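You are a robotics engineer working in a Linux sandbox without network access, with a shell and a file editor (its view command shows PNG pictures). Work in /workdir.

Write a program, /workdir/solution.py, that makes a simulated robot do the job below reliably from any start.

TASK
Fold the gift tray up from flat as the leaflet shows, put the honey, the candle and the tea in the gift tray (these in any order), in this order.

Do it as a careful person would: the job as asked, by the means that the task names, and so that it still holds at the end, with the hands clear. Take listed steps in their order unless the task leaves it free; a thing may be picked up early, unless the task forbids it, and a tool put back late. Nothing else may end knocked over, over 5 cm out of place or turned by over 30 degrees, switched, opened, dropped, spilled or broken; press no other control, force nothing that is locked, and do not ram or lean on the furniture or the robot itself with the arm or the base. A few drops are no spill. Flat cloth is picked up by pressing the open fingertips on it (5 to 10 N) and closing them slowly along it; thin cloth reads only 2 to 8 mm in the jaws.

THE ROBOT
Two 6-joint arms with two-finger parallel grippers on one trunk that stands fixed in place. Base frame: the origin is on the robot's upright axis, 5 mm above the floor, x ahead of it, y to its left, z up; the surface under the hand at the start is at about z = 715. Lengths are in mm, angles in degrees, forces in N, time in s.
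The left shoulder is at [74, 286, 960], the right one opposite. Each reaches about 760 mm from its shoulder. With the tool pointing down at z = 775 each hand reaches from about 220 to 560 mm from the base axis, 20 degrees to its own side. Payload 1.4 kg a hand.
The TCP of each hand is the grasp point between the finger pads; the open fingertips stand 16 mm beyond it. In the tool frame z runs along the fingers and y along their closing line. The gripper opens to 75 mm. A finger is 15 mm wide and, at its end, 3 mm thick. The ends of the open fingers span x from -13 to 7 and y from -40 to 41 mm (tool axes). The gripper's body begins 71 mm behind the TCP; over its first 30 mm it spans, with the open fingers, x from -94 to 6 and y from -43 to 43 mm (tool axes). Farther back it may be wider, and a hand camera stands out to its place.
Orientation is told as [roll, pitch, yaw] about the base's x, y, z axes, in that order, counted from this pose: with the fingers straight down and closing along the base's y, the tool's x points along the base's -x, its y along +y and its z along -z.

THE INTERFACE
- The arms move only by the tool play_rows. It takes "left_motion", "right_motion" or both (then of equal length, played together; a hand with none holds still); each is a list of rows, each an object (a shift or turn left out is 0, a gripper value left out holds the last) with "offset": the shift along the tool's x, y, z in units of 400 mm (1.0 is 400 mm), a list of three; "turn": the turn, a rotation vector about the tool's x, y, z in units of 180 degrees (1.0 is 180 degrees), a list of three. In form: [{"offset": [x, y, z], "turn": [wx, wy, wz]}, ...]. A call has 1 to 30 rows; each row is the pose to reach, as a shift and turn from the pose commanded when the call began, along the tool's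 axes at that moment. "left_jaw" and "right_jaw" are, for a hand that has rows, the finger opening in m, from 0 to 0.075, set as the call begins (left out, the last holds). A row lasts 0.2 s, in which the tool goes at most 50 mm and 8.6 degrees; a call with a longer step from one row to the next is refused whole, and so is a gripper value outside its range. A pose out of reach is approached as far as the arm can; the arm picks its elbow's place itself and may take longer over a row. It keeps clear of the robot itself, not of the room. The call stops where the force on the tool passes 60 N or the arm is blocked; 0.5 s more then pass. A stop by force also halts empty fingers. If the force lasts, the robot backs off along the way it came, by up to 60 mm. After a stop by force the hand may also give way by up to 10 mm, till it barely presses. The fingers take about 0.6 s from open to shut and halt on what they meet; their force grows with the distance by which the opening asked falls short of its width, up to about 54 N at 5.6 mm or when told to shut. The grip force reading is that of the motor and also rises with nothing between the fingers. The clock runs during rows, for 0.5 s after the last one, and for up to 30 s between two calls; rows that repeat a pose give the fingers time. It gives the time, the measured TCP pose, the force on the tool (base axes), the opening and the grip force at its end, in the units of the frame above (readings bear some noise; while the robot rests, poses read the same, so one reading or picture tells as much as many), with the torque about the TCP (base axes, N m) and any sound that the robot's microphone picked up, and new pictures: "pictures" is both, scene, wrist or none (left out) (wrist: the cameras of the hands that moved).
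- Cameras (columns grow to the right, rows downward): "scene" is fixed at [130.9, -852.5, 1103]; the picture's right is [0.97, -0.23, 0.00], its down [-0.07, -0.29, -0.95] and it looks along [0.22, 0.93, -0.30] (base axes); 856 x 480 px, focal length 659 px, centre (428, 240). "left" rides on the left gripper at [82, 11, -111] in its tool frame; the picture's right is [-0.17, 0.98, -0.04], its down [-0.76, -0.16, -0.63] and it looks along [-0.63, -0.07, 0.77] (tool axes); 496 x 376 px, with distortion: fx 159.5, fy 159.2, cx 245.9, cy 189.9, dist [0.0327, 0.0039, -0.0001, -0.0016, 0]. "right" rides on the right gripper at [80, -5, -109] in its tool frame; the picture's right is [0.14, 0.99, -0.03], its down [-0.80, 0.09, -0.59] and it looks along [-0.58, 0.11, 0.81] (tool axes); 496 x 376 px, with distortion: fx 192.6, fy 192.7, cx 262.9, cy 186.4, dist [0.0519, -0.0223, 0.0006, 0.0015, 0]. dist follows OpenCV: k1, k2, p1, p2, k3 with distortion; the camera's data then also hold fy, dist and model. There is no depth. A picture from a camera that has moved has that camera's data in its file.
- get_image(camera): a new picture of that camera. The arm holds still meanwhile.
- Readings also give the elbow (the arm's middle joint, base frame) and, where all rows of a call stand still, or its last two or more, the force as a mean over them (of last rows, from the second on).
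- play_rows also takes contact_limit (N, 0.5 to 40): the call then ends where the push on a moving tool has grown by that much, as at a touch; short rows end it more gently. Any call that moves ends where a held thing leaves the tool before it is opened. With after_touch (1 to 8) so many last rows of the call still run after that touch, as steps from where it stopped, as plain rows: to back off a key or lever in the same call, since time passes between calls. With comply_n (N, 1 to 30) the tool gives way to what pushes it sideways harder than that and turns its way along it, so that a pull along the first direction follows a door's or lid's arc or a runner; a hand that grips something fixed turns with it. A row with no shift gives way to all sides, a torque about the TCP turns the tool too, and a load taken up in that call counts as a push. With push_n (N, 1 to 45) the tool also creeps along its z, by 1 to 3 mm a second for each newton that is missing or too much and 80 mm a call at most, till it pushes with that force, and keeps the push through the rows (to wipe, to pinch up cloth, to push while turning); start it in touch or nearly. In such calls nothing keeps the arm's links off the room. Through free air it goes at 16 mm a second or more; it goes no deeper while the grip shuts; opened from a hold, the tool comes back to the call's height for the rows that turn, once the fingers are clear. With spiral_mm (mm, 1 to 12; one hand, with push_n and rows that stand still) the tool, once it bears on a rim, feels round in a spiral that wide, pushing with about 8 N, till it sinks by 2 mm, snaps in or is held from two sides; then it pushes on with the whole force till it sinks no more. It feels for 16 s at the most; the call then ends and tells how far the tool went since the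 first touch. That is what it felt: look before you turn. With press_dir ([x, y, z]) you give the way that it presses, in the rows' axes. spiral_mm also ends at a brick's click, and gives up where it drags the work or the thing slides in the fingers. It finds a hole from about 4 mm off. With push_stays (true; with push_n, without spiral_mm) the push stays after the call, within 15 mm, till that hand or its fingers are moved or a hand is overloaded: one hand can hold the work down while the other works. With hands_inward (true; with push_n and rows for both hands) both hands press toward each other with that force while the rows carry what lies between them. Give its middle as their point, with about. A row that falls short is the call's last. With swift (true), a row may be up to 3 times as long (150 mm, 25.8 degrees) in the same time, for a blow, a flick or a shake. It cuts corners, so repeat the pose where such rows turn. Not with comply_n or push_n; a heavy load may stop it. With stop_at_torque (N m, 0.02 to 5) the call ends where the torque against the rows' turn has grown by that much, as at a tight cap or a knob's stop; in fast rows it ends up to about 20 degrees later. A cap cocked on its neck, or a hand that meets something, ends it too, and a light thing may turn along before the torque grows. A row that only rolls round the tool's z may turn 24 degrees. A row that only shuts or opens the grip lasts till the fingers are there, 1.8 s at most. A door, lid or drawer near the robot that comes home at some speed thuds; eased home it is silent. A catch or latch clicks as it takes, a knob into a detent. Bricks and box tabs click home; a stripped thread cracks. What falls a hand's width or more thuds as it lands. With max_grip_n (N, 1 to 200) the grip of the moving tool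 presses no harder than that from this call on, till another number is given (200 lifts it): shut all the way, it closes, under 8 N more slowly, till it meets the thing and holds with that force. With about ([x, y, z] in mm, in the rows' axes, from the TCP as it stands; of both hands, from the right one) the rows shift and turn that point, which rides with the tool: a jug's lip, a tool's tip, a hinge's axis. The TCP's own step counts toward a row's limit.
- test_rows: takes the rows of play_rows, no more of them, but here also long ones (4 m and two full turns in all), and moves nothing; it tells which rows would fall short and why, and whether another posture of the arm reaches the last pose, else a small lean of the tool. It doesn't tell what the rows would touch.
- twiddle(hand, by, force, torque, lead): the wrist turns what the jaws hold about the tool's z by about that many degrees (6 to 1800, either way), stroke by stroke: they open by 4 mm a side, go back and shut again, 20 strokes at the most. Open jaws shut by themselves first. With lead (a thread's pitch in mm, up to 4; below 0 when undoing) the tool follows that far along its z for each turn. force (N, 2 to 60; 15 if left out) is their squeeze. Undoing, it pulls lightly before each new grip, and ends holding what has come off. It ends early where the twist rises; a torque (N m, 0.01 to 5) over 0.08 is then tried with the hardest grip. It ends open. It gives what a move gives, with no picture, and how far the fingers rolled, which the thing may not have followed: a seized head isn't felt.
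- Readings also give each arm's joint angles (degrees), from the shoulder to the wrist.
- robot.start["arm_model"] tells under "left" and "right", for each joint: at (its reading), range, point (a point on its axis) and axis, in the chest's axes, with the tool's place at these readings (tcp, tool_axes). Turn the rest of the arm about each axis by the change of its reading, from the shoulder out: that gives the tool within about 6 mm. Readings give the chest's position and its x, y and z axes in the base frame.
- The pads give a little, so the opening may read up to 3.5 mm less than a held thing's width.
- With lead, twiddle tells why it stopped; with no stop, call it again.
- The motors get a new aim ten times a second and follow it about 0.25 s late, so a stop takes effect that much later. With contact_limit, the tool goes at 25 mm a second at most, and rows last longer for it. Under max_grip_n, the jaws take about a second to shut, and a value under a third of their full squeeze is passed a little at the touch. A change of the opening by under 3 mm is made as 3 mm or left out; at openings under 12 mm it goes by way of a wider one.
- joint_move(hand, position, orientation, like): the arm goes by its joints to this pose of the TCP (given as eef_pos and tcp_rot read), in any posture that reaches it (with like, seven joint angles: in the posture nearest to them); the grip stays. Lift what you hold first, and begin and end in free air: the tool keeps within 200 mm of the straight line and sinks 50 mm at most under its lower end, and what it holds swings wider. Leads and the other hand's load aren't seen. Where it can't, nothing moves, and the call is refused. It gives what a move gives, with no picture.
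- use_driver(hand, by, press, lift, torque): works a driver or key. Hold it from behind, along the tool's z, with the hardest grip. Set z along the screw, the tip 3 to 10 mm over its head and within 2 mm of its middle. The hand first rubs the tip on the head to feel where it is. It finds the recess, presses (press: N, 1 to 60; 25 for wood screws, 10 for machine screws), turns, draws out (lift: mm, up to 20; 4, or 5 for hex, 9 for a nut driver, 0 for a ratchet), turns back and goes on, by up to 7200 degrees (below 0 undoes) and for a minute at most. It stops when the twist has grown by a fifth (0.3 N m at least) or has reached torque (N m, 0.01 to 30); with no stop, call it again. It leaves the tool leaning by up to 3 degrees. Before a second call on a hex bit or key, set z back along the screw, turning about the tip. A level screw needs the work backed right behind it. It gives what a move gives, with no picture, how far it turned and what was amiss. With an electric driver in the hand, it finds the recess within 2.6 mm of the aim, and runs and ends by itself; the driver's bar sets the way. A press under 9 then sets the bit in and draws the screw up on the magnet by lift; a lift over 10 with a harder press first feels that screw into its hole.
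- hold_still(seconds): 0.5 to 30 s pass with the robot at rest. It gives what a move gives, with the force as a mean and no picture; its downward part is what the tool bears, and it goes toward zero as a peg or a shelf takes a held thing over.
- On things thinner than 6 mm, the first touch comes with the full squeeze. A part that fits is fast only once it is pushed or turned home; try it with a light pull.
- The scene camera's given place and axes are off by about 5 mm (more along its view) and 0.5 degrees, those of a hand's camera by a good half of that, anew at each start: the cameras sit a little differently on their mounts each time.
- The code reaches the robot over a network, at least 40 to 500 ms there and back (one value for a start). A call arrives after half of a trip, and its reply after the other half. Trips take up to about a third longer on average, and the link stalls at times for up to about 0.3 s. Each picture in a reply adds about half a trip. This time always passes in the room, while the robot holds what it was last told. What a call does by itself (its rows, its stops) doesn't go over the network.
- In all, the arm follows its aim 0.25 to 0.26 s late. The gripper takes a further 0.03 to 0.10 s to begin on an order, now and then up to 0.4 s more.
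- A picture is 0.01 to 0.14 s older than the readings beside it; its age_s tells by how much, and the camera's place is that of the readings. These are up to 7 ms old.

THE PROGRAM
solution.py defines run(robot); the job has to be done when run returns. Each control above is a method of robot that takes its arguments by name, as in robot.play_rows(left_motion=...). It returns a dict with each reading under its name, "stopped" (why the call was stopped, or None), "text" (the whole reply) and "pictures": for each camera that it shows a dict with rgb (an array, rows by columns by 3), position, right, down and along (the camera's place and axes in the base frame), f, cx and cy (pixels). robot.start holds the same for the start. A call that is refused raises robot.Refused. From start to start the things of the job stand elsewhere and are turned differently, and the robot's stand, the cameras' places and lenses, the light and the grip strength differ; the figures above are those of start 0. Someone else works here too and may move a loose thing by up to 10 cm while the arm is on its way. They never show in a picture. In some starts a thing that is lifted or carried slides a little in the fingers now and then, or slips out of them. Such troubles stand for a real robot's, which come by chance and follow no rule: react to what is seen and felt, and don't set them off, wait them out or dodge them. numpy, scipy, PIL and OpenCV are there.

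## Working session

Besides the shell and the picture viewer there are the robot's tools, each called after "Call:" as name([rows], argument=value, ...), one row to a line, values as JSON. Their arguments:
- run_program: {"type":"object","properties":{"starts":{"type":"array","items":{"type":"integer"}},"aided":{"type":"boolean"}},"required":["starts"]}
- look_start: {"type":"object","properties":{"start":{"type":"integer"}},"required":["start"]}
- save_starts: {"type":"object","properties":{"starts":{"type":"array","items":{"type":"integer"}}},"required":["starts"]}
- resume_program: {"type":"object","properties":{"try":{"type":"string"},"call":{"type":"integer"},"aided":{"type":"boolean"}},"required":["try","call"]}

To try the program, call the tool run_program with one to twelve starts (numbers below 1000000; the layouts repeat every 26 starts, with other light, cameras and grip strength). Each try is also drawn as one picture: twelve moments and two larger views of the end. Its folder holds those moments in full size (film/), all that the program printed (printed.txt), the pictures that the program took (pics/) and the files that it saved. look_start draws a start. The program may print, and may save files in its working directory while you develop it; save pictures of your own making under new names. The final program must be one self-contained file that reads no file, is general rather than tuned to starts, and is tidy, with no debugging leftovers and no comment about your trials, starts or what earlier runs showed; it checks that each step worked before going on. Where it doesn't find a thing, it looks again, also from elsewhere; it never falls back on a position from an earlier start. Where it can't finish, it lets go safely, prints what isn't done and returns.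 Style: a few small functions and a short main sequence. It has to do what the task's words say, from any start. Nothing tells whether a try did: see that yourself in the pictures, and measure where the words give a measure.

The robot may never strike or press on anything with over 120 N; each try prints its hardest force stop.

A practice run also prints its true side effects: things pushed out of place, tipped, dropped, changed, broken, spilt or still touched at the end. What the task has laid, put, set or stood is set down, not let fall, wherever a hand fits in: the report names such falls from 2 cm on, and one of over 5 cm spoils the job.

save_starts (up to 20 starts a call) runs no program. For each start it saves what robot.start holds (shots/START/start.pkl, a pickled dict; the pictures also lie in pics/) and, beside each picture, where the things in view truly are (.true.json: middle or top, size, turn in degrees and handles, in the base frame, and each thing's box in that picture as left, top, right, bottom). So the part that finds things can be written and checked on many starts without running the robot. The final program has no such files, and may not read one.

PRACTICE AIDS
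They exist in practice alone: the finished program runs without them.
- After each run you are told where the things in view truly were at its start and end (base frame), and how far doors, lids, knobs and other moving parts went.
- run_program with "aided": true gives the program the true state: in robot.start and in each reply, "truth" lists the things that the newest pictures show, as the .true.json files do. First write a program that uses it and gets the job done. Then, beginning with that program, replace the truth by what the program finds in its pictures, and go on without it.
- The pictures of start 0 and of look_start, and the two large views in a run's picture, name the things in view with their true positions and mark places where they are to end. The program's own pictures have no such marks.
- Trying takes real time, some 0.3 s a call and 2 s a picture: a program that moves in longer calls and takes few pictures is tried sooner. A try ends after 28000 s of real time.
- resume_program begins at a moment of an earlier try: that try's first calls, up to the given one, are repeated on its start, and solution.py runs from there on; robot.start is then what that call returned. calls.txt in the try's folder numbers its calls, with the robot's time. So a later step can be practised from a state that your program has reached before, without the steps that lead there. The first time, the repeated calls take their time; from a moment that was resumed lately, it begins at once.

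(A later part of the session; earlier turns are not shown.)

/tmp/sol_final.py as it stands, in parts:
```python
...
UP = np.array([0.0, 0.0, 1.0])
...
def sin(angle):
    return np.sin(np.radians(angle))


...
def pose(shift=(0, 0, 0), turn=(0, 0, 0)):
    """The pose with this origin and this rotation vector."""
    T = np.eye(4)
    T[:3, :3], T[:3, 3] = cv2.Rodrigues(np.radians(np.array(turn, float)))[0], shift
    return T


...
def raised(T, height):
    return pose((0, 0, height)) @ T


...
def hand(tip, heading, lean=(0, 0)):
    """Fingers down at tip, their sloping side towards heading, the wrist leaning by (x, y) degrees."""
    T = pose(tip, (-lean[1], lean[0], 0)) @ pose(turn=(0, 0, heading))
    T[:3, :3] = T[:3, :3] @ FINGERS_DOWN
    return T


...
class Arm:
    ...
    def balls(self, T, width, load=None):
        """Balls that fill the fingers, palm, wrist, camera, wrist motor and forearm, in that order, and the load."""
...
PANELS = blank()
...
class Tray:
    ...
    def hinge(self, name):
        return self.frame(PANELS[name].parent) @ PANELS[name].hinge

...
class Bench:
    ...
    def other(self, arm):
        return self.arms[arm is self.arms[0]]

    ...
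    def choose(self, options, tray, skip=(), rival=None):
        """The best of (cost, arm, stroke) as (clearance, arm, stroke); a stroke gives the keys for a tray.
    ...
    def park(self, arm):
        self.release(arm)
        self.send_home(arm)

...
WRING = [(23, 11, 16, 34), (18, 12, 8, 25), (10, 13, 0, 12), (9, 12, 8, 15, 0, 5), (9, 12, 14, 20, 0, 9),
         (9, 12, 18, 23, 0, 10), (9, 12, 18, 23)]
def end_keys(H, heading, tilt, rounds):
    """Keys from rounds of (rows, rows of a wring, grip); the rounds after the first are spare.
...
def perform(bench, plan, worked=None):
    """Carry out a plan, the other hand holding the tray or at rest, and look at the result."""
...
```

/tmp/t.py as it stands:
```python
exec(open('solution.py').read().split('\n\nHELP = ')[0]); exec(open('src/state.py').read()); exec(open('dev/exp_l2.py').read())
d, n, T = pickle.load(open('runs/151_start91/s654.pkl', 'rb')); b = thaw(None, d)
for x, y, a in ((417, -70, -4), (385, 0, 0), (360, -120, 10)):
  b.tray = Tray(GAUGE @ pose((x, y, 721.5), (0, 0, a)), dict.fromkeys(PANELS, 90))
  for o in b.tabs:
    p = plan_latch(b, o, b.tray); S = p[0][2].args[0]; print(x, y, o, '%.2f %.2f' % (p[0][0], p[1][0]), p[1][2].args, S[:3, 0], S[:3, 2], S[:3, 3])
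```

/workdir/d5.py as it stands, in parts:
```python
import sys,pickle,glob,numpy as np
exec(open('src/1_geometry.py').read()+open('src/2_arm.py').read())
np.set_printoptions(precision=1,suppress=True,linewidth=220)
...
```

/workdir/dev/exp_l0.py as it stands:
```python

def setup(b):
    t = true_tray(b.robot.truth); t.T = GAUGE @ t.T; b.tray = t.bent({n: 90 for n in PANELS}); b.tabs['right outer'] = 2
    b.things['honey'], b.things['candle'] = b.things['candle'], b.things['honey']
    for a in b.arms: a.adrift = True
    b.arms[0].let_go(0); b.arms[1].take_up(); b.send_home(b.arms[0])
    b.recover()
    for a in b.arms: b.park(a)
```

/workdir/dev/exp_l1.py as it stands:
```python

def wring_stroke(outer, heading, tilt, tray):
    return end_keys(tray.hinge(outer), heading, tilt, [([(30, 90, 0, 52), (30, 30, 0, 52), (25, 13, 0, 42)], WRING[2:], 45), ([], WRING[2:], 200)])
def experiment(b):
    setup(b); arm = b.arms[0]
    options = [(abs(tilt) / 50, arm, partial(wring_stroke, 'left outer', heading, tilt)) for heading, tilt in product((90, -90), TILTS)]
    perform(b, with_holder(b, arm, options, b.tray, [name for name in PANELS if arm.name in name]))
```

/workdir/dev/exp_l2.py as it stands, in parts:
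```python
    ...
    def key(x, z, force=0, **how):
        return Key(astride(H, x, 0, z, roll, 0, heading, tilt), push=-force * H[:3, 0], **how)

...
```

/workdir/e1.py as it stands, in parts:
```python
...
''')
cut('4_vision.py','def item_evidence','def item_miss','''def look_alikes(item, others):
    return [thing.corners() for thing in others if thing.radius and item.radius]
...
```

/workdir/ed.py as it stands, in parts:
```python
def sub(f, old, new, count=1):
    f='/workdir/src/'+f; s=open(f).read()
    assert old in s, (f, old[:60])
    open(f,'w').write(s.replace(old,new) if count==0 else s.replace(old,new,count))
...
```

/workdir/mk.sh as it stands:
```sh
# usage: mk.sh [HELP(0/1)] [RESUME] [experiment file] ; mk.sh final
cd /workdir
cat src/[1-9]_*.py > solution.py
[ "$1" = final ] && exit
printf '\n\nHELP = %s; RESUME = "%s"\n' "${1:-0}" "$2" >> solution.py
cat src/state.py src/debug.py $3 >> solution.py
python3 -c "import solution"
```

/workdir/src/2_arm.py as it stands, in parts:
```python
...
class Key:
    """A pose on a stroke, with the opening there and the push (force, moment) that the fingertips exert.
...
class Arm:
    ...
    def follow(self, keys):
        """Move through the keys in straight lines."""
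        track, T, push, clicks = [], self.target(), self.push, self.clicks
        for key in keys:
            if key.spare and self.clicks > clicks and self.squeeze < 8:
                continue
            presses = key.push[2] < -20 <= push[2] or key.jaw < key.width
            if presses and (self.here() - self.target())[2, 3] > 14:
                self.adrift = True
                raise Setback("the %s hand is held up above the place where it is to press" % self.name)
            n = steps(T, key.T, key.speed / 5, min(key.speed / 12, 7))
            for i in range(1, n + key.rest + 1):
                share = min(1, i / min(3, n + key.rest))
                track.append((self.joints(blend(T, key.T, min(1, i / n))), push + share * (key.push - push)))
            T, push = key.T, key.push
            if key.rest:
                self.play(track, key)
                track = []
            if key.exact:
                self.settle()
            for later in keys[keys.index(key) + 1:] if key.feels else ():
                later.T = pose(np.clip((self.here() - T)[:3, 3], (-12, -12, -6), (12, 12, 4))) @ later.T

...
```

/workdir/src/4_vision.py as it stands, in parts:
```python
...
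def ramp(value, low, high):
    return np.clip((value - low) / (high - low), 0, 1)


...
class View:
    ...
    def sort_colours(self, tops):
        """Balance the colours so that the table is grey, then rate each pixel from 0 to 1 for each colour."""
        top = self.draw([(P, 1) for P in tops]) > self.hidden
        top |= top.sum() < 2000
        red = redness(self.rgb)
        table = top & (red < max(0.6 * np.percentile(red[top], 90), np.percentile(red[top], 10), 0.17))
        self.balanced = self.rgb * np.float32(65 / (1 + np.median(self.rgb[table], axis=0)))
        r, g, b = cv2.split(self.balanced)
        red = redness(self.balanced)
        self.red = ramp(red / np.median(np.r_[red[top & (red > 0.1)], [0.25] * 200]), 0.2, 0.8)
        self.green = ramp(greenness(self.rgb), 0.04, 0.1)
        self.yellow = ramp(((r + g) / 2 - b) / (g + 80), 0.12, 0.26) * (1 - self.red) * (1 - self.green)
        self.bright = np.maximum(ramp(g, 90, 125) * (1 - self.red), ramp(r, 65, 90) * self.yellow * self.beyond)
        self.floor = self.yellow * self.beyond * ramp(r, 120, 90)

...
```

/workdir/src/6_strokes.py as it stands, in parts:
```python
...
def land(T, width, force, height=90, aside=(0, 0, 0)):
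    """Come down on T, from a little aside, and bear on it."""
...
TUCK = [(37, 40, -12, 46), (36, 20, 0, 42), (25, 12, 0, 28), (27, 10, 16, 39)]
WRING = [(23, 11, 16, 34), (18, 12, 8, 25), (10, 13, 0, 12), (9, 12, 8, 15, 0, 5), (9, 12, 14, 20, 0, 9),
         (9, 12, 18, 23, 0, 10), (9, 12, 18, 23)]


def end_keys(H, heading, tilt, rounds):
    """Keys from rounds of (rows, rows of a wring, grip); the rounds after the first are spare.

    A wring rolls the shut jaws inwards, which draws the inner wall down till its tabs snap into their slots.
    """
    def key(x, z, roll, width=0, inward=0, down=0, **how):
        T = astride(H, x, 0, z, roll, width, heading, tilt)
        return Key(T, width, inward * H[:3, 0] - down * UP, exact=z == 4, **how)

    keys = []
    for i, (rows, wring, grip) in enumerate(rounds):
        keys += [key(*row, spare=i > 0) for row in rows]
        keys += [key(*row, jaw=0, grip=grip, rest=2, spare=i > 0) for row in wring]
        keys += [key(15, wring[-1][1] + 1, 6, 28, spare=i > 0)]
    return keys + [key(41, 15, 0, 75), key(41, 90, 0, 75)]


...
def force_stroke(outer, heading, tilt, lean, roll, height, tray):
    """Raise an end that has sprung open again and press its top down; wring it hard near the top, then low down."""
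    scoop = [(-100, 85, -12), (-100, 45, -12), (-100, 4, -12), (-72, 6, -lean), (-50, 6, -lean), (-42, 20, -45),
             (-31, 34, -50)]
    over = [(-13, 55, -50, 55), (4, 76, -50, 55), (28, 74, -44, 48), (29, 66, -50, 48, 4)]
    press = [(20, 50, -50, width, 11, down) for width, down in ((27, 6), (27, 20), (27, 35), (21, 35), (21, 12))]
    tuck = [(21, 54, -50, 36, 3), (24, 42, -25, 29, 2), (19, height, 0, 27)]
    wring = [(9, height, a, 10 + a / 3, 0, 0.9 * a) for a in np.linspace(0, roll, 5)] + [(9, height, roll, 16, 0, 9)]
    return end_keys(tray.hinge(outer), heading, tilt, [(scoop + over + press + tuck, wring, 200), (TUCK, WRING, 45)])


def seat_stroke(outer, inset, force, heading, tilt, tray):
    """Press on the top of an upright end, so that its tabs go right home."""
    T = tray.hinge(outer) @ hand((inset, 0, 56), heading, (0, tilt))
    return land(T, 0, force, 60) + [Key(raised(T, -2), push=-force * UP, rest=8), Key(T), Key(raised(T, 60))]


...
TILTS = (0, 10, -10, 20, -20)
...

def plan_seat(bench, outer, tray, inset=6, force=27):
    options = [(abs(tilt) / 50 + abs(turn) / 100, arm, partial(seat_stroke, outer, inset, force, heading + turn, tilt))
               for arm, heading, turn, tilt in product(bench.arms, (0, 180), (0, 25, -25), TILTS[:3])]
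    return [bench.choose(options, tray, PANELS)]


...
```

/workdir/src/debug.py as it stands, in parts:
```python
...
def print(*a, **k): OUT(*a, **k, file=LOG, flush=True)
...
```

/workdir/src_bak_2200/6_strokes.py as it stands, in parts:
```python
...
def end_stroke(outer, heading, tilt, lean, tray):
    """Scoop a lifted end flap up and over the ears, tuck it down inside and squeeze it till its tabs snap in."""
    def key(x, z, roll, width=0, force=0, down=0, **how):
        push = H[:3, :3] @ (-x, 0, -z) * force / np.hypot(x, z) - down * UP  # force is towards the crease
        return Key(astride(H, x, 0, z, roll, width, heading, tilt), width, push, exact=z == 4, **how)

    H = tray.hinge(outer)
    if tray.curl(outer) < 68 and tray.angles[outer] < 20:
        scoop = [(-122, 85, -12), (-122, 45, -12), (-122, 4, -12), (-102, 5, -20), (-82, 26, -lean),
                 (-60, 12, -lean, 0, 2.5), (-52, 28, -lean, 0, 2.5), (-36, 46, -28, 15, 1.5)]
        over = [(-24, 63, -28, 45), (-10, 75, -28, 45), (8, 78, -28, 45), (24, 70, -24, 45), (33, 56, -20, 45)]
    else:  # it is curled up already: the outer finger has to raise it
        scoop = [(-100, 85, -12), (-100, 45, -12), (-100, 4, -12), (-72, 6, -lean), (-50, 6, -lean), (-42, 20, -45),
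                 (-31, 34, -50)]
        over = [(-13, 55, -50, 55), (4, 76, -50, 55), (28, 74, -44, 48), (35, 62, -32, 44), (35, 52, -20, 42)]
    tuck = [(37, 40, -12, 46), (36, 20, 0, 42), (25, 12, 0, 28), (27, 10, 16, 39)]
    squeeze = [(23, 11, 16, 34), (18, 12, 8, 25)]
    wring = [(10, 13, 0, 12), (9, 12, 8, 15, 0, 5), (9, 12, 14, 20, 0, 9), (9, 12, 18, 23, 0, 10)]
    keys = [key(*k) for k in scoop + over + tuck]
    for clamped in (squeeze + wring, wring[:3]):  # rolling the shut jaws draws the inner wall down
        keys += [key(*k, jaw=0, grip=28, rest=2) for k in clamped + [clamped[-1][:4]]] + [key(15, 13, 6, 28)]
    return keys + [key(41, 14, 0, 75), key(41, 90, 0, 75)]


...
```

```bash
cd /workdir; sed -E 's/ (FW|BW|[LR][FB]E|R[OTI])=[-+0-9]+//g; s/ w 0.0 g [0-9.]+//' $(ls -td runs/*_start91 | head -1)/log.txt | cut -c1-150 | tail -n +7 | head -60
```

```text
[[ -0.5  -0.9   0.  -40. ]
 [ -0.8   0.5  -0.3  96.3]
 [  0.3  -0.2  -0.9  57.5]
 [  0.    0.    0.    1. ]]
#666 t1262 PLAN 1.0 l hold_stroke [] + 1.0 r latch_stroke ['left outer', 90, 0, 30]
   .667 l [-40  97 145] err [ 0  1 -3] F [-3  1  1] (417,-70,-4) LO=89 LT=69 LI=108
#668 track (417,-70,-4) d[-2.2  0.3  1.4] 1.1 tilt0 LO=89+0 LT=69+20 LI=108-18
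   .669 l [-40  97 145] err [ 0  1 -3] F [ 4 -1  0] (417,-70,-4) LO=89 LT=69 LI=108
   .670 l [-42  97  63] err [-2  1 -2] F [0 1 2] (417,-70,-4) LO=89 LT=69 LI=108
   .671 l [-38  95  64] err [ 2 -1  0] F [-2  1  0] (417,-70,-4) LO=89 LT=69 LI=108
   .672 l [-39  97  65] err [1 1 0] F [ 3 -2 -1] (417,-70,-4) LO=89 LT=69 LI=108
   .673 l [-44  98  62] err [-4  2 -3] F [ 3 -1 -2] (417,-70,-4) LO=89 LT=69 LI=108
   .674 l [-44  97  55] err [-4  1  0] F [1 1 4] (417,-70,-4) LO=89 LT=69 LI=108
   .675 l [-43  97  56] err [-3  1  0] F [ 1  2 10] (417,-70,-4) LO=89 LT=69 LI=108
   .676 l [-45  97  56] err [-5  0  1] F [ 0  0 36] (417,-70,-4) LO=89 LT=70 LI=107
   .677 l [-46  96  56] err [-5  0  1] F [-2  4 36] (417,-70,-4) LO=89 LT=70 LI=107
   .678 r [ 0 33 89] err [ 0  0 -2] F [-3 -3  0] (417,-70,-4) LO=89 LT=70 LI=107
#679 track (417,-70,-4) d[-1.3  1.6  0.8] 1.0 tilt0 LO=89+0 LT=70+20 LI=107-17
   .680 r [-1 34 90] err [ 0  1 -2] F [-3 -2  0] (417,-70,-4) LO=89 LT=70 LI=107
   .681 r [-3 75 11] err [-3  0 -3] F [-3 -2  1] (417,-70,-4) LO=89 LT=70 LI=107
   .682 r [ 1 74 13] err [ 1 -1 -1] F [-1  0 -1] (417,-70,-4) LO=89 LT=70 LI=107
   .683 r [ 3 78 15] err [3 3 2] F [-1  0 -2] (417,-70,-4) LO=89 LT=70 LI=107
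   .684 r [ 4 76 15] err [4 0 1] F [ 3  2 -1] (417,-70,-4) LO=89 LT=70 LI=106
   .685 r [ 1 94 16] err [1 1 4] F [-4 -6  2] (417,-70,-4) LO=89 LT=70 LI=107
   .686 r [ 1 94 16] err [2 1 4] F [-1 -9 -1] (417,-70,-4) LO=89 LT=70 LI=106
   .687 r [ 2 93 15] err [2 1 4] F [ -2 -12  -2] (417,-70,-4) LO=89 LT=70 LI=106
#688 TEXT right hand out of reach, approached as far as the arm can: row 1 (row 1: the arm would meet the other arm; short by 9.0 mm and 2.0 degrees)
   .688 r [ 0 98 18] err [0 0 0] F [ -2 -12  -2] (417,-70,-4) LO=89 LT=70 LI=106
Traceback (most recent call last):
  File "solution.py", line 1878, in run
    experiment(Bench(spy)) if 'experiment' in globals() else main(spy)
    ~~~~~~~~~~^^^^^^^^^^^^
  File "solution.py", line 1911, in experiment
    perform(b, plan)
    ~~~~~~~^^^^^^^^^
  File "solution.py", line 1826, in g
    r = f(*a, **k); return r
  File "solution.py", line 1456, in perform
    make(bench, arm, stroke)
    ~~~~^^^^^^^^^^^^^^^^^^^^
  File "solution.py", line 1438, in make
    arm.follow(keys)
    ~~~~~~~~~~^^^^^^
  File "solution.py", line 305, in follow
    self.play(track, key)
    ~~~~~~~~~^^^^^^^^^^^^
  File "solution.py", line 1826, in g
    r = f(*a, **k); return r
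  File "solution.py", line 277, in play
    return self.halted(track, key)
           ~~~~~~~~~~~^^^^^^^^^^^^
  File "solution.py", line 286, in halted
    raise Setback(self.reply["stopped"] or "the %s arm fell short of a pose" % self.name)
<run_path>.Setback: the right arm fell short of a pose

END calls 688 time 1296.3 cpu 1
```

```bash
cd /workdir && PYTHONPATH=. python3 - <<'E'
from ed import *
sub('4_vision.py', "ramp(r, 65, 90)", "ramp(r, 40, 80)")
E
cat > dev/exp_l3.py <<'E'

def latch_stroke(outer, spot, heading, tilt, tray):
    """Squeeze the foot of an upright end, so that tabs which rest on the base slide over their slots, and wring it."""
    come = [(30, 90, 0, 52), (30, 30, 0, 52), (25, 13, 0, 42)]
    return end_keys(tray.hinge(outer) @ pose((0, spot, 0)), heading, tilt, [(come, WRING[2:], 28), ([], WRING[2:], 200)])
def plan_latch(bench, outer, tray):
    def plan(arm, side):
        holder, skip = bench.other(arm), [name for name in PANELS if outer.split()[0] in name]
        options = [(-tilt / 50, arm, partial(latch_stroke, outer, 30 * side, heading, side * tilt))
                   for heading, tilt in product((90, -90), (0, 10, 20))]
        job = bench.choose(options, tray, skip)
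        holds = [(abs(lean) / 60 + tilt / 80 + abs(sin(heading)) / 3, holder, partial(hold_stroke, PANELS[outer].hinge @ hand((7, -45 * side, 56), heading, (lean, -side * tilt))))
                 for heading, lean, tilt in product(range(0, 360, 30), (0, 15, -15, 28, -28), (0, 15, 28))]
        return [bench.choose(holds, tray, skip, np.vstack([arm.balls(key.T, key.width) for key in job[2](tray)])), job]

    return max((plan(arm, side) for arm, side in product(bench.arms, (1, -1))), key=ease)
def experiment(b):
    setup(b); plan = plan_latch(b, 'left outer', b.tray); print(plan[0][2].args[0])
    perform(b, plan)
    for a in b.arms: b.park(a)
E
sed -i 's/exp_l2/exp_l3/; s/p\[1\]\[2\].args,/p[1][1].name, p[1][2].args,/' /tmp/t.py; time python3 /tmp/t.py; sh mk.sh 0 151_start91/s654 "dev/exp_l0.py dev/exp_l1.py"
```

```text
417 -70 left outer -0.57 1.00 right ('left outer', -30, 90, -20) [ 0.1 -0.9  0.5] [-0.2 -0.5 -0.9] [45.  96.3 57.5]
417 -70 right outer -0.50 0.34 right ('right outer', -30, -90, -10) [0.4 0.9 0.2] [ 0.5 -0.  -0.9] [-45.  -96.3  57.5]
385 0 left outer -0.50 0.34 left ('left outer', 30, 90, 10) [ 0.4 -0.9  0.2] [ 0.5  0.  -0.9] [-45.   96.3  57.5]
385 0 right outer -0.50 0.34 right ('right outer', -30, -90, -10) [0.4 0.9 0.2] [ 0.5 -0.  -0.9] [-45.  -96.3  57.5]
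360 -120 left outer -0.47 0.34 right ('left outer', 30, 90, 10) [-0.5 -0.8  0.4] [ 0.  -0.5 -0.9] [-45.   96.3  57.5]
360 -120 right outer 0.37 0.01 right ('right outer', -30, -90, -20) [ 0.1  0.9 -0.5] [ 0.5 -0.5 -0.8] [-45.  -96.3  57.5]
real	0m14.269s
user	0m14.185s
sys	0m0.121s
```

Call:
resume_program(try="151_start91", call=654, aided=true)

```text
start 91: the program ran to its end; ended at 1295 s after 34 calls; force stops 1, the hardest at 82 N; side effects: gift is still touched; picture: runs/156_start91/film.png
truly, at the start (base frame, mm): gift tray middle [333.0, -120.0, 723.0], turned -105.0 degrees; honey middle [413.0, 233.0, 752.0], turned 98.0 degrees; gift tray inside top [337.0, -121.0, 724.0], turned -105.0 degrees; candle middle [504.0, -275.0, 755.0], turned 85.0 degrees; tea middle [456.0, -394.0, 760.0], turned -35.0 degrees; gift tray left front ear middle [277.0, 28.0, 723.0], turned to 0.0 degrees (shut 90.0, open 0.0); gift tray right wall top middle [293.0, -275.0, 723.0], turned to 0.0 degrees (shut 90.0, open 0.0); gift tray right inner wall middle [285.0, -303.0, 723.0], turned to 0.0 degrees (shut 90.0, open 0.0); gift tray right outer wall middle [300.0, -246.0, 723.0], turned to 0.0 degrees (shut 90.0, open 0.0); gift tray right back ear middle [389.0, -269.0, 723.0], turned to 0.0 degrees (shut 90.0, open 0.0); gift tray left outer wall middle [366.0, 6.0, 723.0], turned to 0.0 degrees (shut 90.0, open 0.0); gift tray left wall top middle [373.0, 35.0, 723.0], turned to 0.0 degrees (shut 90.0, open 0.0); gift tray front wall middle [243.0, -97.0, 723.0], turned to 0.0 degrees (shut 90.0, open 0.0); gift tray left inner wall middle [381.0, 63.0, 723.0], turned to 0.0 degrees (shut 90.0, open 0.0); gift tray right front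 ear middle [211.0, -222.0, 723.0], turned to 0.0 degrees (shut 90.0, open 0.0); gift tray back wall middle [423.0, -144.0, 723.0], turned to 0.0 degrees (shut 90.0, open 0.0)
truly, at the end (base frame, mm): gift tray middle [417.0, -70.0, 723.0], turned -94.0 degrees; honey middle [413.0, 233.0, 752.0], turned 98.0 degrees; gift tray inside top [421.0, -70.0, 724.0], turned -94.0 degrees; candle middle [504.0, -275.0, 755.0], turned 85.0 degrees; gift tray left inner wall middle [423.0, 26.0, 751.0], turned to 104.3 degrees (shut 90.0, open 0.0); gift tray left wall top middle [424.0, 30.0, 777.0], turned to 74.7 degrees (shut 90.0, open 0.0); gift tray left outer wall middle [424.0, 33.0, 749.0], turned to 89.7 degrees (shut 90.0, open 0.0); gift tray right inner wall middle [410.0, -166.0, 750.0], turned to 95.4 degrees (shut 90.0, open 0.0); gift tray right outer wall middle [409.0, -173.0, 749.0], turned to 89.5 degrees (shut 90.0, open 0.0); gift tray left front ear middle [386.0, 33.0, 748.0], turned to 89.6 degrees (shut 90.0, open 0.0); gift tray right front ear middle [372.0, -167.0, 748.0], turned to 89.6 degrees (shut 90.0, open 0.0); gift tray right wall top middle [409.0, -170.0, 776.0], turned to 83.8 degrees (shut 90.0, open 0.0); gift tray front wall middle [350.0, -65.0, 749.0], turned to 89.0 degrees (shut 90.0, open 0.0); gift tray back wall middle [483.0, -74.0, 749.0], turned to 89.0 degrees (shut 90.0, open 0.0); leaflet middle [724.0, -104.0, 841.0], turned -98.0 degrees
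truly, parts that move: gift tray left front ear turns from 90 (shut) to 0 (open) degrees: 0 at the start, 0 to 90 on the way, 89.6 at the end; gift tray right wall top turns from 90 (shut) to 0 (open) degrees: 0 at the start, 0 to 83.8 on the way, 83.8 at the end; gift tray right inner wall turns from 90 (shut) to 0 (open) degrees: 0 at the start, 0 to 95.4 on the way, 95.4 at the end; gift tray right outer wall turns from 90 (shut) to 0 (open) degrees: 0 at the start, 0 to 89.5 on the way, 89.5 at the end; gift tray right back ear turns from 90 (shut) to 0 (open) degrees: 0 at the start, 0 to 0 on the way, 0 at the end; gift tray left outer wall turns from 90 (shut) to 0 (open) degrees: 0 at the start, 0 to 90.5 on the way, 89.7 at the end; gift tray left wall top turns from 90 (shut) to 0 (open) degrees: 0 at the start, 0 to 76.4 on the way, 74.7 at the end; gift tray front wall turns from 90 (shut) to 0 (open) degrees: 0 at the start, 0 to 89.1 on the way, 89 at the end
END calls 688 time 1294.8 cpu 1
```

```bash
cd /workdir; sed -E 's/ (FW|BW|[LR][FB]E|R[OTI])=[-+0-9]+//g; s/ w 0.0 g [0-9.]+//' $(ls -td runs/*_start91 | head -1)/log.txt | cut -c1-150 | tail -n +18 | head -40; sh mk.sh 0 151_start91/s654 "dev/exp_l0.py dev/exp_l3.py"
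```

```text
   .677 r [ -5 -58   3] err [-5 -3 -2] F [-2 -5 37] (417,-70,-4) LO=89 LT=69 LI=108
   .678 l [ 1 98 90] err [ 1 -1 -2] F [-5  4  0] w 52.2 g 0.1 (417,-70,-4) LO=89 LT=69 LI=108
#679 track (417,-70,-4) d[-1.5  1.   0.8] 1.4 tilt0 LO=89+0 LT=69+20 LI=108-18
   .680 l [ 1 99 89] err [ 1 -1 -2] F [-2  2  0] w 52.2 g 0.1 (417,-70,-4) LO=89 LT=69 LI=108
   .681 l [ -3 100  28] err [-3  0 -4] F [0 0 2] w 52.2 g 0.1 (417,-70,-4) LO=89 LT=69 LI=108
   .682 l [-2 99 11] err [-2  0 -4] F [ 0 -1  1] w 42.3 g 0.1 (417,-70,-4) LO=89 LT=69 LI=108
   .683 l [-2 99 11] err [-2  0 -4] F [-3  2  2] w 8.7 g 41.4 (417,-70,-4) LO=89 LT=71 LI=108
   .684 l [ -1 100  12] err [-1 -2 -2] F [-9 10  5] w 9.6 g 47.6 (417,-70,-4) LO=90 LT=72 LI=107
   .685 l [  0 100  13] err [ 0 -4 -3] F [-4 10 10] w 12.2 g 57.2 (417,-69,-4) LO=90 LT=73 LI=106
   .686 l [  1 100  14] err [ 1 -5 -3] F [-5 11 12] w 14.5 g 56.9 (417,-69,-4) LO=90 LT=76 LI=104
   .687 l [ -1 101  23] err [-1 -4  6] F [5 4 0] w 12.5 g 56.8 (417,-70,-4) z4 tilt3 LO=90 LT=74 LI=105
#688 TEXT stopped in row 2 (right hand): the force on the tool passed its limit at 82 N (the readings are from after the stop); the commanded pose is 
   .688 l [  3 100  26] err [0 0 0] F [-4  2  1] w 28.4 g 0.0 (417,-70,-4) LO=89 LT=74 LI=104
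Traceback (most recent call last):
  File "solution.py", line 1878, in run
    experiment(Bench(spy)) if 'experiment' in globals() else main(spy)
    ~~~~~~~~~~^^^^^^^^^^^^
  File "solution.py", line 1897, in experiment
    perform(b, with_holder(b, arm, options, b.tray, [name for name in PANELS if arm.name in name]))
    ~~~~~~~^^^^^^^^^^^^^^^^^^^^^^^^^^^^^^^^^^^^^^^^^^^^^^^^^^^^^^^^^^^^^^^^^^^^^^^^^^^^^^^^^^^^^^^^
  File "solution.py", line 1826, in g
    r = f(*a, **k); return r
  File "solution.py", line 1456, in perform
    make(bench, arm, stroke)
    ~~~~^^^^^^^^^^^^^^^^^^^^
  File "solution.py", line 1438, in make
    arm.follow(keys)
    ~~~~~~~~~~^^^^^^
  File "solution.py", line 305, in follow
    self.play(track, key)
    ~~~~~~~~~^^^^^^^^^^^^
  File "solution.py", line 1826, in g
    r = f(*a, **k); return r
  File "solution.py", line 277, in play
    return self.halted(track, key)
           ~~~~~~~~~~~^^^^^^^^^^^^
  File "solution.py", line 286, in halted
    raise Setback(self.reply["stopped"] or "the %s arm fell short of a pose" % self.name)
<run_path>.Setback: stopped in row 2 (right hand): the force on the tool passed its limit at 82 N (the readings are from after the stop); the commande
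```

Call:
resume_program(try="151_start91", call=654, aided=true)

```text
start 91: the program ran to its end; ended at 1263 s after 12 calls; force stops 0; side effects: none; picture: runs/157_start91/film.png
truly, at the start (base frame, mm): gift tray middle [333.0, -120.0, 723.0], turned -105.0 degrees; honey middle [413.0, 233.0, 752.0], turned 98.0 degrees; gift tray inside top [337.0, -121.0, 724.0], turned -105.0 degrees; candle middle [504.0, -275.0, 755.0], turned 85.0 degrees; tea middle [456.0, -394.0, 760.0], turned -35.0 degrees; gift tray left front ear middle [277.0, 28.0, 723.0], turned to 0.0 degrees (shut 90.0, open 0.0); gift tray right wall top middle [293.0, -275.0, 723.0], turned to 0.0 degrees (shut 90.0, open 0.0); gift tray right inner wall middle [285.0, -303.0, 723.0], turned to 0.0 degrees (shut 90.0, open 0.0); gift tray right outer wall middle [300.0, -246.0, 723.0], turned to 0.0 degrees (shut 90.0, open 0.0); gift tray right back ear middle [389.0, -269.0, 723.0], turned to 0.0 degrees (shut 90.0, open 0.0); gift tray left outer wall middle [366.0, 6.0, 723.0], turned to 0.0 degrees (shut 90.0, open 0.0); gift tray left wall top middle [373.0, 35.0, 723.0], turned to 0.0 degrees (shut 90.0, open 0.0); gift tray front wall middle [243.0, -97.0, 723.0], turned to 0.0 degrees (shut 90.0, open 0.0); gift tray left inner wall middle [381.0, 63.0, 723.0], turned to 0.0 degrees (shut 90.0, open 0.0); gift tray right front ear middle [211.0, -222.0, 723.0], turned to 0.0 degrees (shut 90.0, open 0.0); gift tray back wall middle [423.0, -144.0, 723.0], turned to 0.0 degrees (shut 90.0, open 0.0)
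truly, at the end (base frame, mm): gift tray middle [417.0, -70.0, 723.0], turned -94.0 degrees; honey middle [413.0, 233.0, 752.0], turned 98.0 degrees; gift tray inside top [421.0, -70.0, 724.0], turned -94.0 degrees; candle middle [504.0, -275.0, 755.0], turned 85.0 degrees; tea middle [456.0, -394.0, 760.0], turned -35.0 degrees; gift tray right wall top middle [410.0, -170.0, 776.0], turned to 83.8 degrees (shut 90.0, open 0.0); gift tray right front ear middle [372.0, -167.0, 749.0], turned to 89.6 degrees (shut 90.0, open 0.0); gift tray right outer wall middle [409.0, -173.0, 749.0], turned to 89.5 degrees (shut 90.0, open 0.0); gift tray right inner wall middle [410.0, -166.0, 750.0], turned to 95.4 degrees (shut 90.0, open 0.0); gift tray front wall middle [350.0, -65.0, 749.0], turned to 88.7 degrees (shut 90.0, open 0.0); gift tray left wall top middle [424.0, 30.0, 777.0], turned to 69.6 degrees (shut 90.0, open 0.0); gift tray left outer wall middle [424.0, 34.0, 749.0], turned to 89.8 degrees (shut 90.0, open 0.0); gift tray back wall middle [484.0, -74.0, 749.0], turned to 88.7 degrees (shut 90.0, open 0.0); gift tray left inner wall middle [423.0, 26.0, 752.0], turned to 108.5 degrees (shut 90.0, open 0.0)
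truly, parts that move: gift tray left front ear turns from 90 (shut) to 0 (open) degrees: 0 at the start, 0 to 0 on the way, 0 at the end; gift tray right wall top turns from 90 (shut) to 0 (open) degrees: 0 at the start, 0 to 83.8 on the way, 83.8 at the end; gift tray right inner wall turns from 90 (shut) to 0 (open) degrees: 0 at the start, 0 to 95.4 on the way, 95.4 at the end; gift tray right outer wall turns from 90 (shut) to 0 (open) degrees: 0 at the start, 0 to 89.5 on the way, 89.5 at the end; gift tray right back ear turns from 90 (shut) to 0 (open) degrees: 0 at the start, 0 to 0 on the way, 0 at the end; gift tray left outer wall turns from 90 (shut) to 0 (open) degrees: 0 at the start, 0 to 89.8 on the way, 89.8 at the end; gift tray left wall top turns from 90 (shut) to 0 (open) degrees: 0 at the start, 0 to 69.6 on the way, 69.6 at the end; gift tray front wall turns from 90 (shut) to 0 (open) degrees: 0 at the start, 0 to 88.7 on the way, 88.7 at the end
END calls 666 time 1262.9 cpu 2
```

```bash
cd /workdir; sed -E 's/ (FW|BW|[LR][FB]E|R[OTI])=[-+0-9]+//g; s/ w 0.0 g [0-9.]+//' $(ls -td runs/*_start91 | head -1)/log.txt | cut -c1-150 | tail -n +11 | grep -v '^    \|^  File' | head -50
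```

```text
#666 t1262 PLAN -0.6 l hold_stroke [] + 1.0 r latch_stroke ['left outer', -30, 90, -20]
Traceback (most recent call last):
<run_path>.Setback: there is no room for the hands

END calls 666 time 1262.9 cpu 2
```

```bash
cd /workdir && PYTHONPATH=. python3 - <<'E'
from ed import *
sub('6_strokes.py', '''def seat_stroke(outer, inset, force, heading, tilt, tray):
    """Press on the top of an upright end, so that its tabs go right home."""
    T = tray.hinge(outer) @ hand((inset, 0, 56), heading, (0, tilt))
    return land(T, 0, force, 60) + [Key(raised(T, -2), push=-force * UP, rest=8), Key(T), Key(raised(T, 60))]
''', '''def latch_stroke(outer, heading, tilt, tray):
    """Wring an end that stays upright though its tabs have not clicked: they rest on the brims of their slots."""
    come = [(30, 90, 0, 52), (30, 30, 0, 52), (25, 13, 0, 42)]
    return end_keys(tray.hinge(outer), heading, tilt, [(come, wringing(25), 40), (come[2:], wringing(33), 200)])


def seat_stroke(outer, heading, tilt, tray):
    """Press on the top of an upright end, so that its tabs go right home."""
    T = tray.hinge(outer) @ hand((7, 0, 56), heading, (0, tilt))
    return land(T, 0, 27, 60) + [Key(raised(T, -2), push=-27 * UP, rest=8), Key(T), Key(raised(T, 60))]
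''')
sub('6_strokes.py', '''def plan_seat(bench, outer, tray, inset=6, force=27):
    options = [(abs(tilt) / 50 + abs(turn) / 100, arm, partial(seat_stroke, outer, inset, force, heading + turn, tilt))''', '''def plan_latch(bench, outer, tray):
    options = [(abs(tilt) / 50 + 0.2 * (arm.name not in outer), arm, partial(latch_stroke, outer, heading, tilt))
               for arm, heading, tilt in product(bench.arms, (90, -90), TILTS)]
    return [bench.choose(options, tray, [name for name in PANELS if outer.split()[0] in name])]


def plan_seat(bench, outer, tray):
    options = [(abs(tilt) / 50 + abs(turn) / 100, arm, partial(seat_stroke, outer, heading + turn, tilt))''')
sub('6_strokes.py', '''         (9, 12, 18, 23, 0, 10), (9, 12, 18, 23)]
''', '''         (9, 12, 18, 23, 0, 10)]


def wringing(roll):
    return [(9, 12, a, 11 + 0.6 * a, 0, 0.65 * a) for a in np.linspace(0, roll, 5)]
''')
sub('6_strokes.py', '''    A wring rolls the shut jaws inwards, which draws the inner wall down till its tabs snap into their slots.
''', '''    A wring rolls the shut jaws inwards, which draws the inner wall down till its tabs snap into their slots.
    The grip eases before the downward push does, or it would tip the tray.
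''')
sub('6_strokes.py', '''        keys += [key(15, wring[-1][1] + 1, 6, 28, spare=i > 0)]
''', '''        keys += [key(*wring[-1][:5], down, jaw=0, grip=8, rest=2, spare=i > 0) for down in (7, 0)]
        keys += [key(15, wring[-1][1] + 1, 6, 28, spare=i > 0)]
''')
sub('6_strokes.py', " for a in np.linspace(0, roll, 5)] + [(9, height, roll, 16, 0, 9)]", " for a in np.linspace(0, roll, 5)]")
sub('6_strokes.py', '''    return end_keys(tray.hinge(outer), heading, tilt, [(scoop + over + press + tuck, wring, 200), (TUCK, WRING, 45)])
''', '''    rounds = [(scoop + over + press + tuck, wring, 200), (TUCK, WRING[:2] + wringing(roll + 2), 45)]
    return end_keys(tray.hinge(outer), heading, tilt, rounds)
''')
sub('2_arm.py', "self.clicks > clicks and self.squeeze < 8:", "self.clicks > clicks and self.squeeze < 3:")
E
cat > dev/exp_l4.py <<'E'

def experiment(b):
    setup(b); perform(b, plan_latch(b, 'left outer', b.tray))
    perform(b, plan_seat(b, 'left outer', b.tray))
E
sh mk.sh 0 151_start91/s654 "dev/exp_l0.py dev/exp_l4.py"
```

```text
(no output)
```

Call:
resume_program(try="151_start91", call=654, aided=true)

```text
start 91: the program ran to its end; ended at 1313 s after 43 calls; force stops 0; side effects: none; picture: runs/158_start91/film.png
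truly, at the start (base frame, mm): gift tray middle [333.0, -120.0, 723.0], turned -105.0 degrees; honey middle [413.0, 233.0, 752.0], turned 98.0 degrees; gift tray inside top [337.0, -121.0, 724.0], turned -105.0 degrees; candle middle [504.0, -275.0, 755.0], turned 85.0 degrees; tea middle [456.0, -394.0, 760.0], turned -35.0 degrees; gift tray left front ear middle [277.0, 28.0, 723.0], turned to 0.0 degrees (shut 90.0, open 0.0); gift tray right wall top middle [293.0, -275.0, 723.0], turned to 0.0 degrees (shut 90.0, open 0.0); gift tray right inner wall middle [285.0, -303.0, 723.0], turned to 0.0 degrees (shut 90.0, open 0.0); gift tray right outer wall middle [300.0, -246.0, 723.0], turned to 0.0 degrees (shut 90.0, open 0.0); gift tray right back ear middle [389.0, -269.0, 723.0], turned to 0.0 degrees (shut 90.0, open 0.0); gift tray left outer wall middle [366.0, 6.0, 723.0], turned to 0.0 degrees (shut 90.0, open 0.0); gift tray left wall top middle [373.0, 35.0, 723.0], turned to 0.0 degrees (shut 90.0, open 0.0); gift tray front wall middle [243.0, -97.0, 723.0], turned to 0.0 degrees (shut 90.0, open 0.0); gift tray left inner wall middle [381.0, 63.0, 723.0], turned to 0.0 degrees (shut 90.0, open 0.0); gift tray right front ear middle [211.0, -222.0, 723.0], turned to 0.0 degrees (shut 90.0, open 0.0); gift tray back wall middle [423.0, -144.0, 723.0], turned to 0.0 degrees (shut 90.0, open 0.0)
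truly, at the end (base frame, mm): gift tray middle [418.0, -68.0, 723.0], turned -94.0 degrees; honey middle [413.0, 233.0, 752.0], turned 98.0 degrees; gift tray inside top [422.0, -68.0, 724.0], turned -94.0 degrees; candle middle [504.0, -275.0, 755.0], turned 85.0 degrees; tea middle [456.0, -394.0, 760.0], turned -35.0 degrees; gift tray left wall top middle [425.0, 32.0, 775.0], turned to 92.4 degrees (shut 90.0, open 0.0); gift tray left inner wall middle [425.0, 28.0, 749.0], turned to 86.8 degrees (shut 90.0, open 0.0); gift tray left outer wall middle [425.0, 35.0, 749.0], turned to 89.5 degrees (shut 90.0, open 0.0); gift tray front wall middle [352.0, -63.0, 749.0], turned to 89.4 degrees (shut 90.0, open 0.0); gift tray back wall middle [485.0, -72.0, 749.0], turned to 89.3 degrees (shut 90.0, open 0.0); gift tray right wall top middle [411.0, -168.0, 776.0], turned to 83.8 degrees (shut 90.0, open 0.0); gift tray right inner wall middle [412.0, -164.0, 750.0], turned to 95.4 degrees (shut 90.0, open 0.0); gift tray right outer wall middle [411.0, -171.0, 749.0], turned to 89.5 degrees (shut 90.0, open 0.0); leaflet middle [724.0, -104.0, 841.0], turned -98.0 degrees
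truly, parts that move: gift tray left front ear turns from 90 (shut) to 0 (open) degrees: 0 at the start, 0 to 90 on the way, 89.6 at the end; gift tray right wall top turns from 90 (shut) to 0 (open) degrees: 0 at the start, 0 to 83.8 on the way, 83.8 at the end; gift tray right inner wall turns from 90 (shut) to 0 (open) degrees: 0 at the start, 0 to 95.4 on the way, 95.4 at the end; gift tray right outer wall turns from 90 (shut) to 0 (open) degrees: 0 at the start, 0 to 89.5 on the way, 89.5 at the end; gift tray right back ear turns from 90 (shut) to 0 (open) degrees: 0 at the start, 0 to 0 on the way, 0 at the end; gift tray left outer wall turns from 90 (shut) to 0 (open) degrees: 0 at the start, 0 to 90.5 on the way, 89.5 at the end; gift tray left wall top turns from 90 (shut) to 0 (open) degrees: 0 at the start, 0 to 93.6 on the way, 92.4 at the end; gift tray front wall turns from 90 (shut) to 0 (open) degrees: 0 at the start, 0 to 89.4 on the way, 89.4 at the end
END calls 697 time 1312.5 cpu 1
```

```bash
cd /workdir; sed -E 's/ (FW|BW|[LR][FB]E|R[OTI])=[-+0-9]+//g; s/ w 0.0 g [0-9.]+//' $(ls -td runs/*_start91 | head -1)/log.txt | cut -c1-150 | tail -n +7 | grep -v '^    \|^  File' | head -60
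```

```text
#666 t1262 PLAN 1.0 l latch_stroke ['left outer', 90, -20]
   .667 l [ -2 100  91] err [-2  1 -2] F [-3  3  0] w 52.2 g 0.0 (417,-70,-4) LO=89 LT=69 LI=108
#668 track (417,-70,-4) d[-1.7  0.5 -0.2] 0.4 tilt0 LO=89+0 LT=69+20 LI=108-18
   .669 l [ -2 101  89] err [-1  1 -4] F [ 5 -2  0] w 52.2 g 0.0 (417,-70,-4) LO=89 LT=69 LI=108
   .670 l [ -2 100  31] err [-2  1 -2] F [1 1 2] w 52.2 g 0.0 (417,-70,-4) LO=89 LT=69 LI=108
   .671 l [ -3 101  14] err [-2  1 -2] F [0 0 2] w 42.3 g 0.1 (417,-70,-4) LO=89 LT=69 LI=108
   .672 l [ -2 101  13] err [-2  1 -2] F [-1  1  2] w 10.1 g 3.2 (417,-69,-4) LO=89 LT=69 LI=108
   .673 l [ 1 94 15] err [ 1 -8 -2] F [-2  3  6] w 9.0 g 35.8 (419,-77,-4) LO=90 LT=72 LI=107
   .674 l [ 1 92 16] err [  1 -11  -2] F [-3  8 10] w 11.6 g 38.9 (419,-79,-4) LO=90 LT=75 LI=104
#675 TEXT heard: click, click
   .675 l [ 1 92 16] err [  1 -12  -3] F [-3  8 15] w 15.7 g 36.6 (419,-80,-4) LO=90 LT=79 LI=100
   .676 l [ 1 92 17] err [  1 -13  -4] F [-1  7 19] w 19.7 g 38.1 (419,-80,-4) LO=90 LT=81 LI=98
   .677 l [ 1 96 16] err [  1 -10  -5] F [1 2 3] w 22.3 g 8.4 (419,-80,-4) LO=90 LT=81 LI=98
   .678 l [ 3 95 23] err [  3 -10   2] F [1 0 0] w 21.8 g 7.1 (420,-81,-5) z5 tilt2 LO=90 LT=81 LI=98
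   .679 l [ -1 106  15] err [-1  4 -3] F [ 3 -4 -2] w 27.8 g 0.0 (418,-68,-4) LO=89 LT=81 LI=97
   .680 l [ -2 103  15] err [-2  3 -3] F [ 3 -3 -1] w 75.1 g 0.1 (418,-68,-4) LO=89 LT=81 LI=97
   .681 l [  0 100  92] err [ 0  1 -1] F [ 0 -1  0] w 75.1 g 0.1 (418,-68,-4) LO=89 LT=81 LI=97
   .682 l [-20  47 128] err [-1  1 -2] F [-4  3 -1] (418,-68,-4) LO=89 LT=81 LI=97
#683 track (418,-68,-4) d[-1.9  0.7  0.6] 0.6 tilt0 LO=89+0 LT=81+8 LI=97-7
#683 t1289 PLAN 1.0 l seat_stroke ['left outer', 0, 0]
   .684 l [ -2  97 116] err [-2  1 -1] F [-5  5  0] (418,-68,-4) LO=89 LT=81 LI=97
#685 track (418,-68,-4) d[-1.6  0.7  0.7] 0.6 tilt0 LO=89+0 LT=81+8 LI=97-7
   .686 l [ -2  97 116] err [-2  1 -1] F [-4  3 -1] (418,-68,-4) LO=89 LT=81 LI=97
   .687 l [-2 98 60] err [-2  1 -5] F [-1  1  2] (418,-68,-4) LO=89 LT=81 LI=97
   .688 l [ 3 96 68] err [3 0 3] F [-1  1 -1] (418,-68,-4) LO=89 LT=81 LI=97
   .689 l [ 0 96 65] err [ 0 -1  0] F [ 4 -2  0] (418,-68,-4) LO=89 LT=81 LI=97
   .690 l [-1 96 54] err [-1  0 -1] F [-3  2  2] (418,-68,-4) LO=89 LT=82 LI=96
   .691 l [-1 95 55] err [-1 -1  0] F [2 0 8] (418,-68,-4) LO=89 LT=82 LI=96
   .692 l [-1 94 54] err [-1 -3 -1] F [ 0 -1 31] (418,-68,-4) LO=89 LT=93 LI=87
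   .693 l [-1 94 54] err [-1 -3 -1] F [ 0  0 30] (418,-68,-4) LO=89 LT=93 LI=86
   .694 l [ 1 95 60] err [ 1 -1  2] F [ 2  0 -1] (418,-68,-4) LO=89 LT=92 LI=86
   .695 l [  0  97 118] err [0 1 0] F [ 0  0 -3] (418,-68,-4) LO=89 LT=92 LI=86
   .696 l [-20  46 128] err [ 0  0 -2] F [ 4 -3  0] (418,-68,-4) LO=89 LT=92 LI=86
#697 track (418,-68,-4) d[0.8 3.  2.1] 1.0 tilt0 LO=89+0 LT=92-2 LI=86+3
END calls 697 time 1312.5 cpu 1
```

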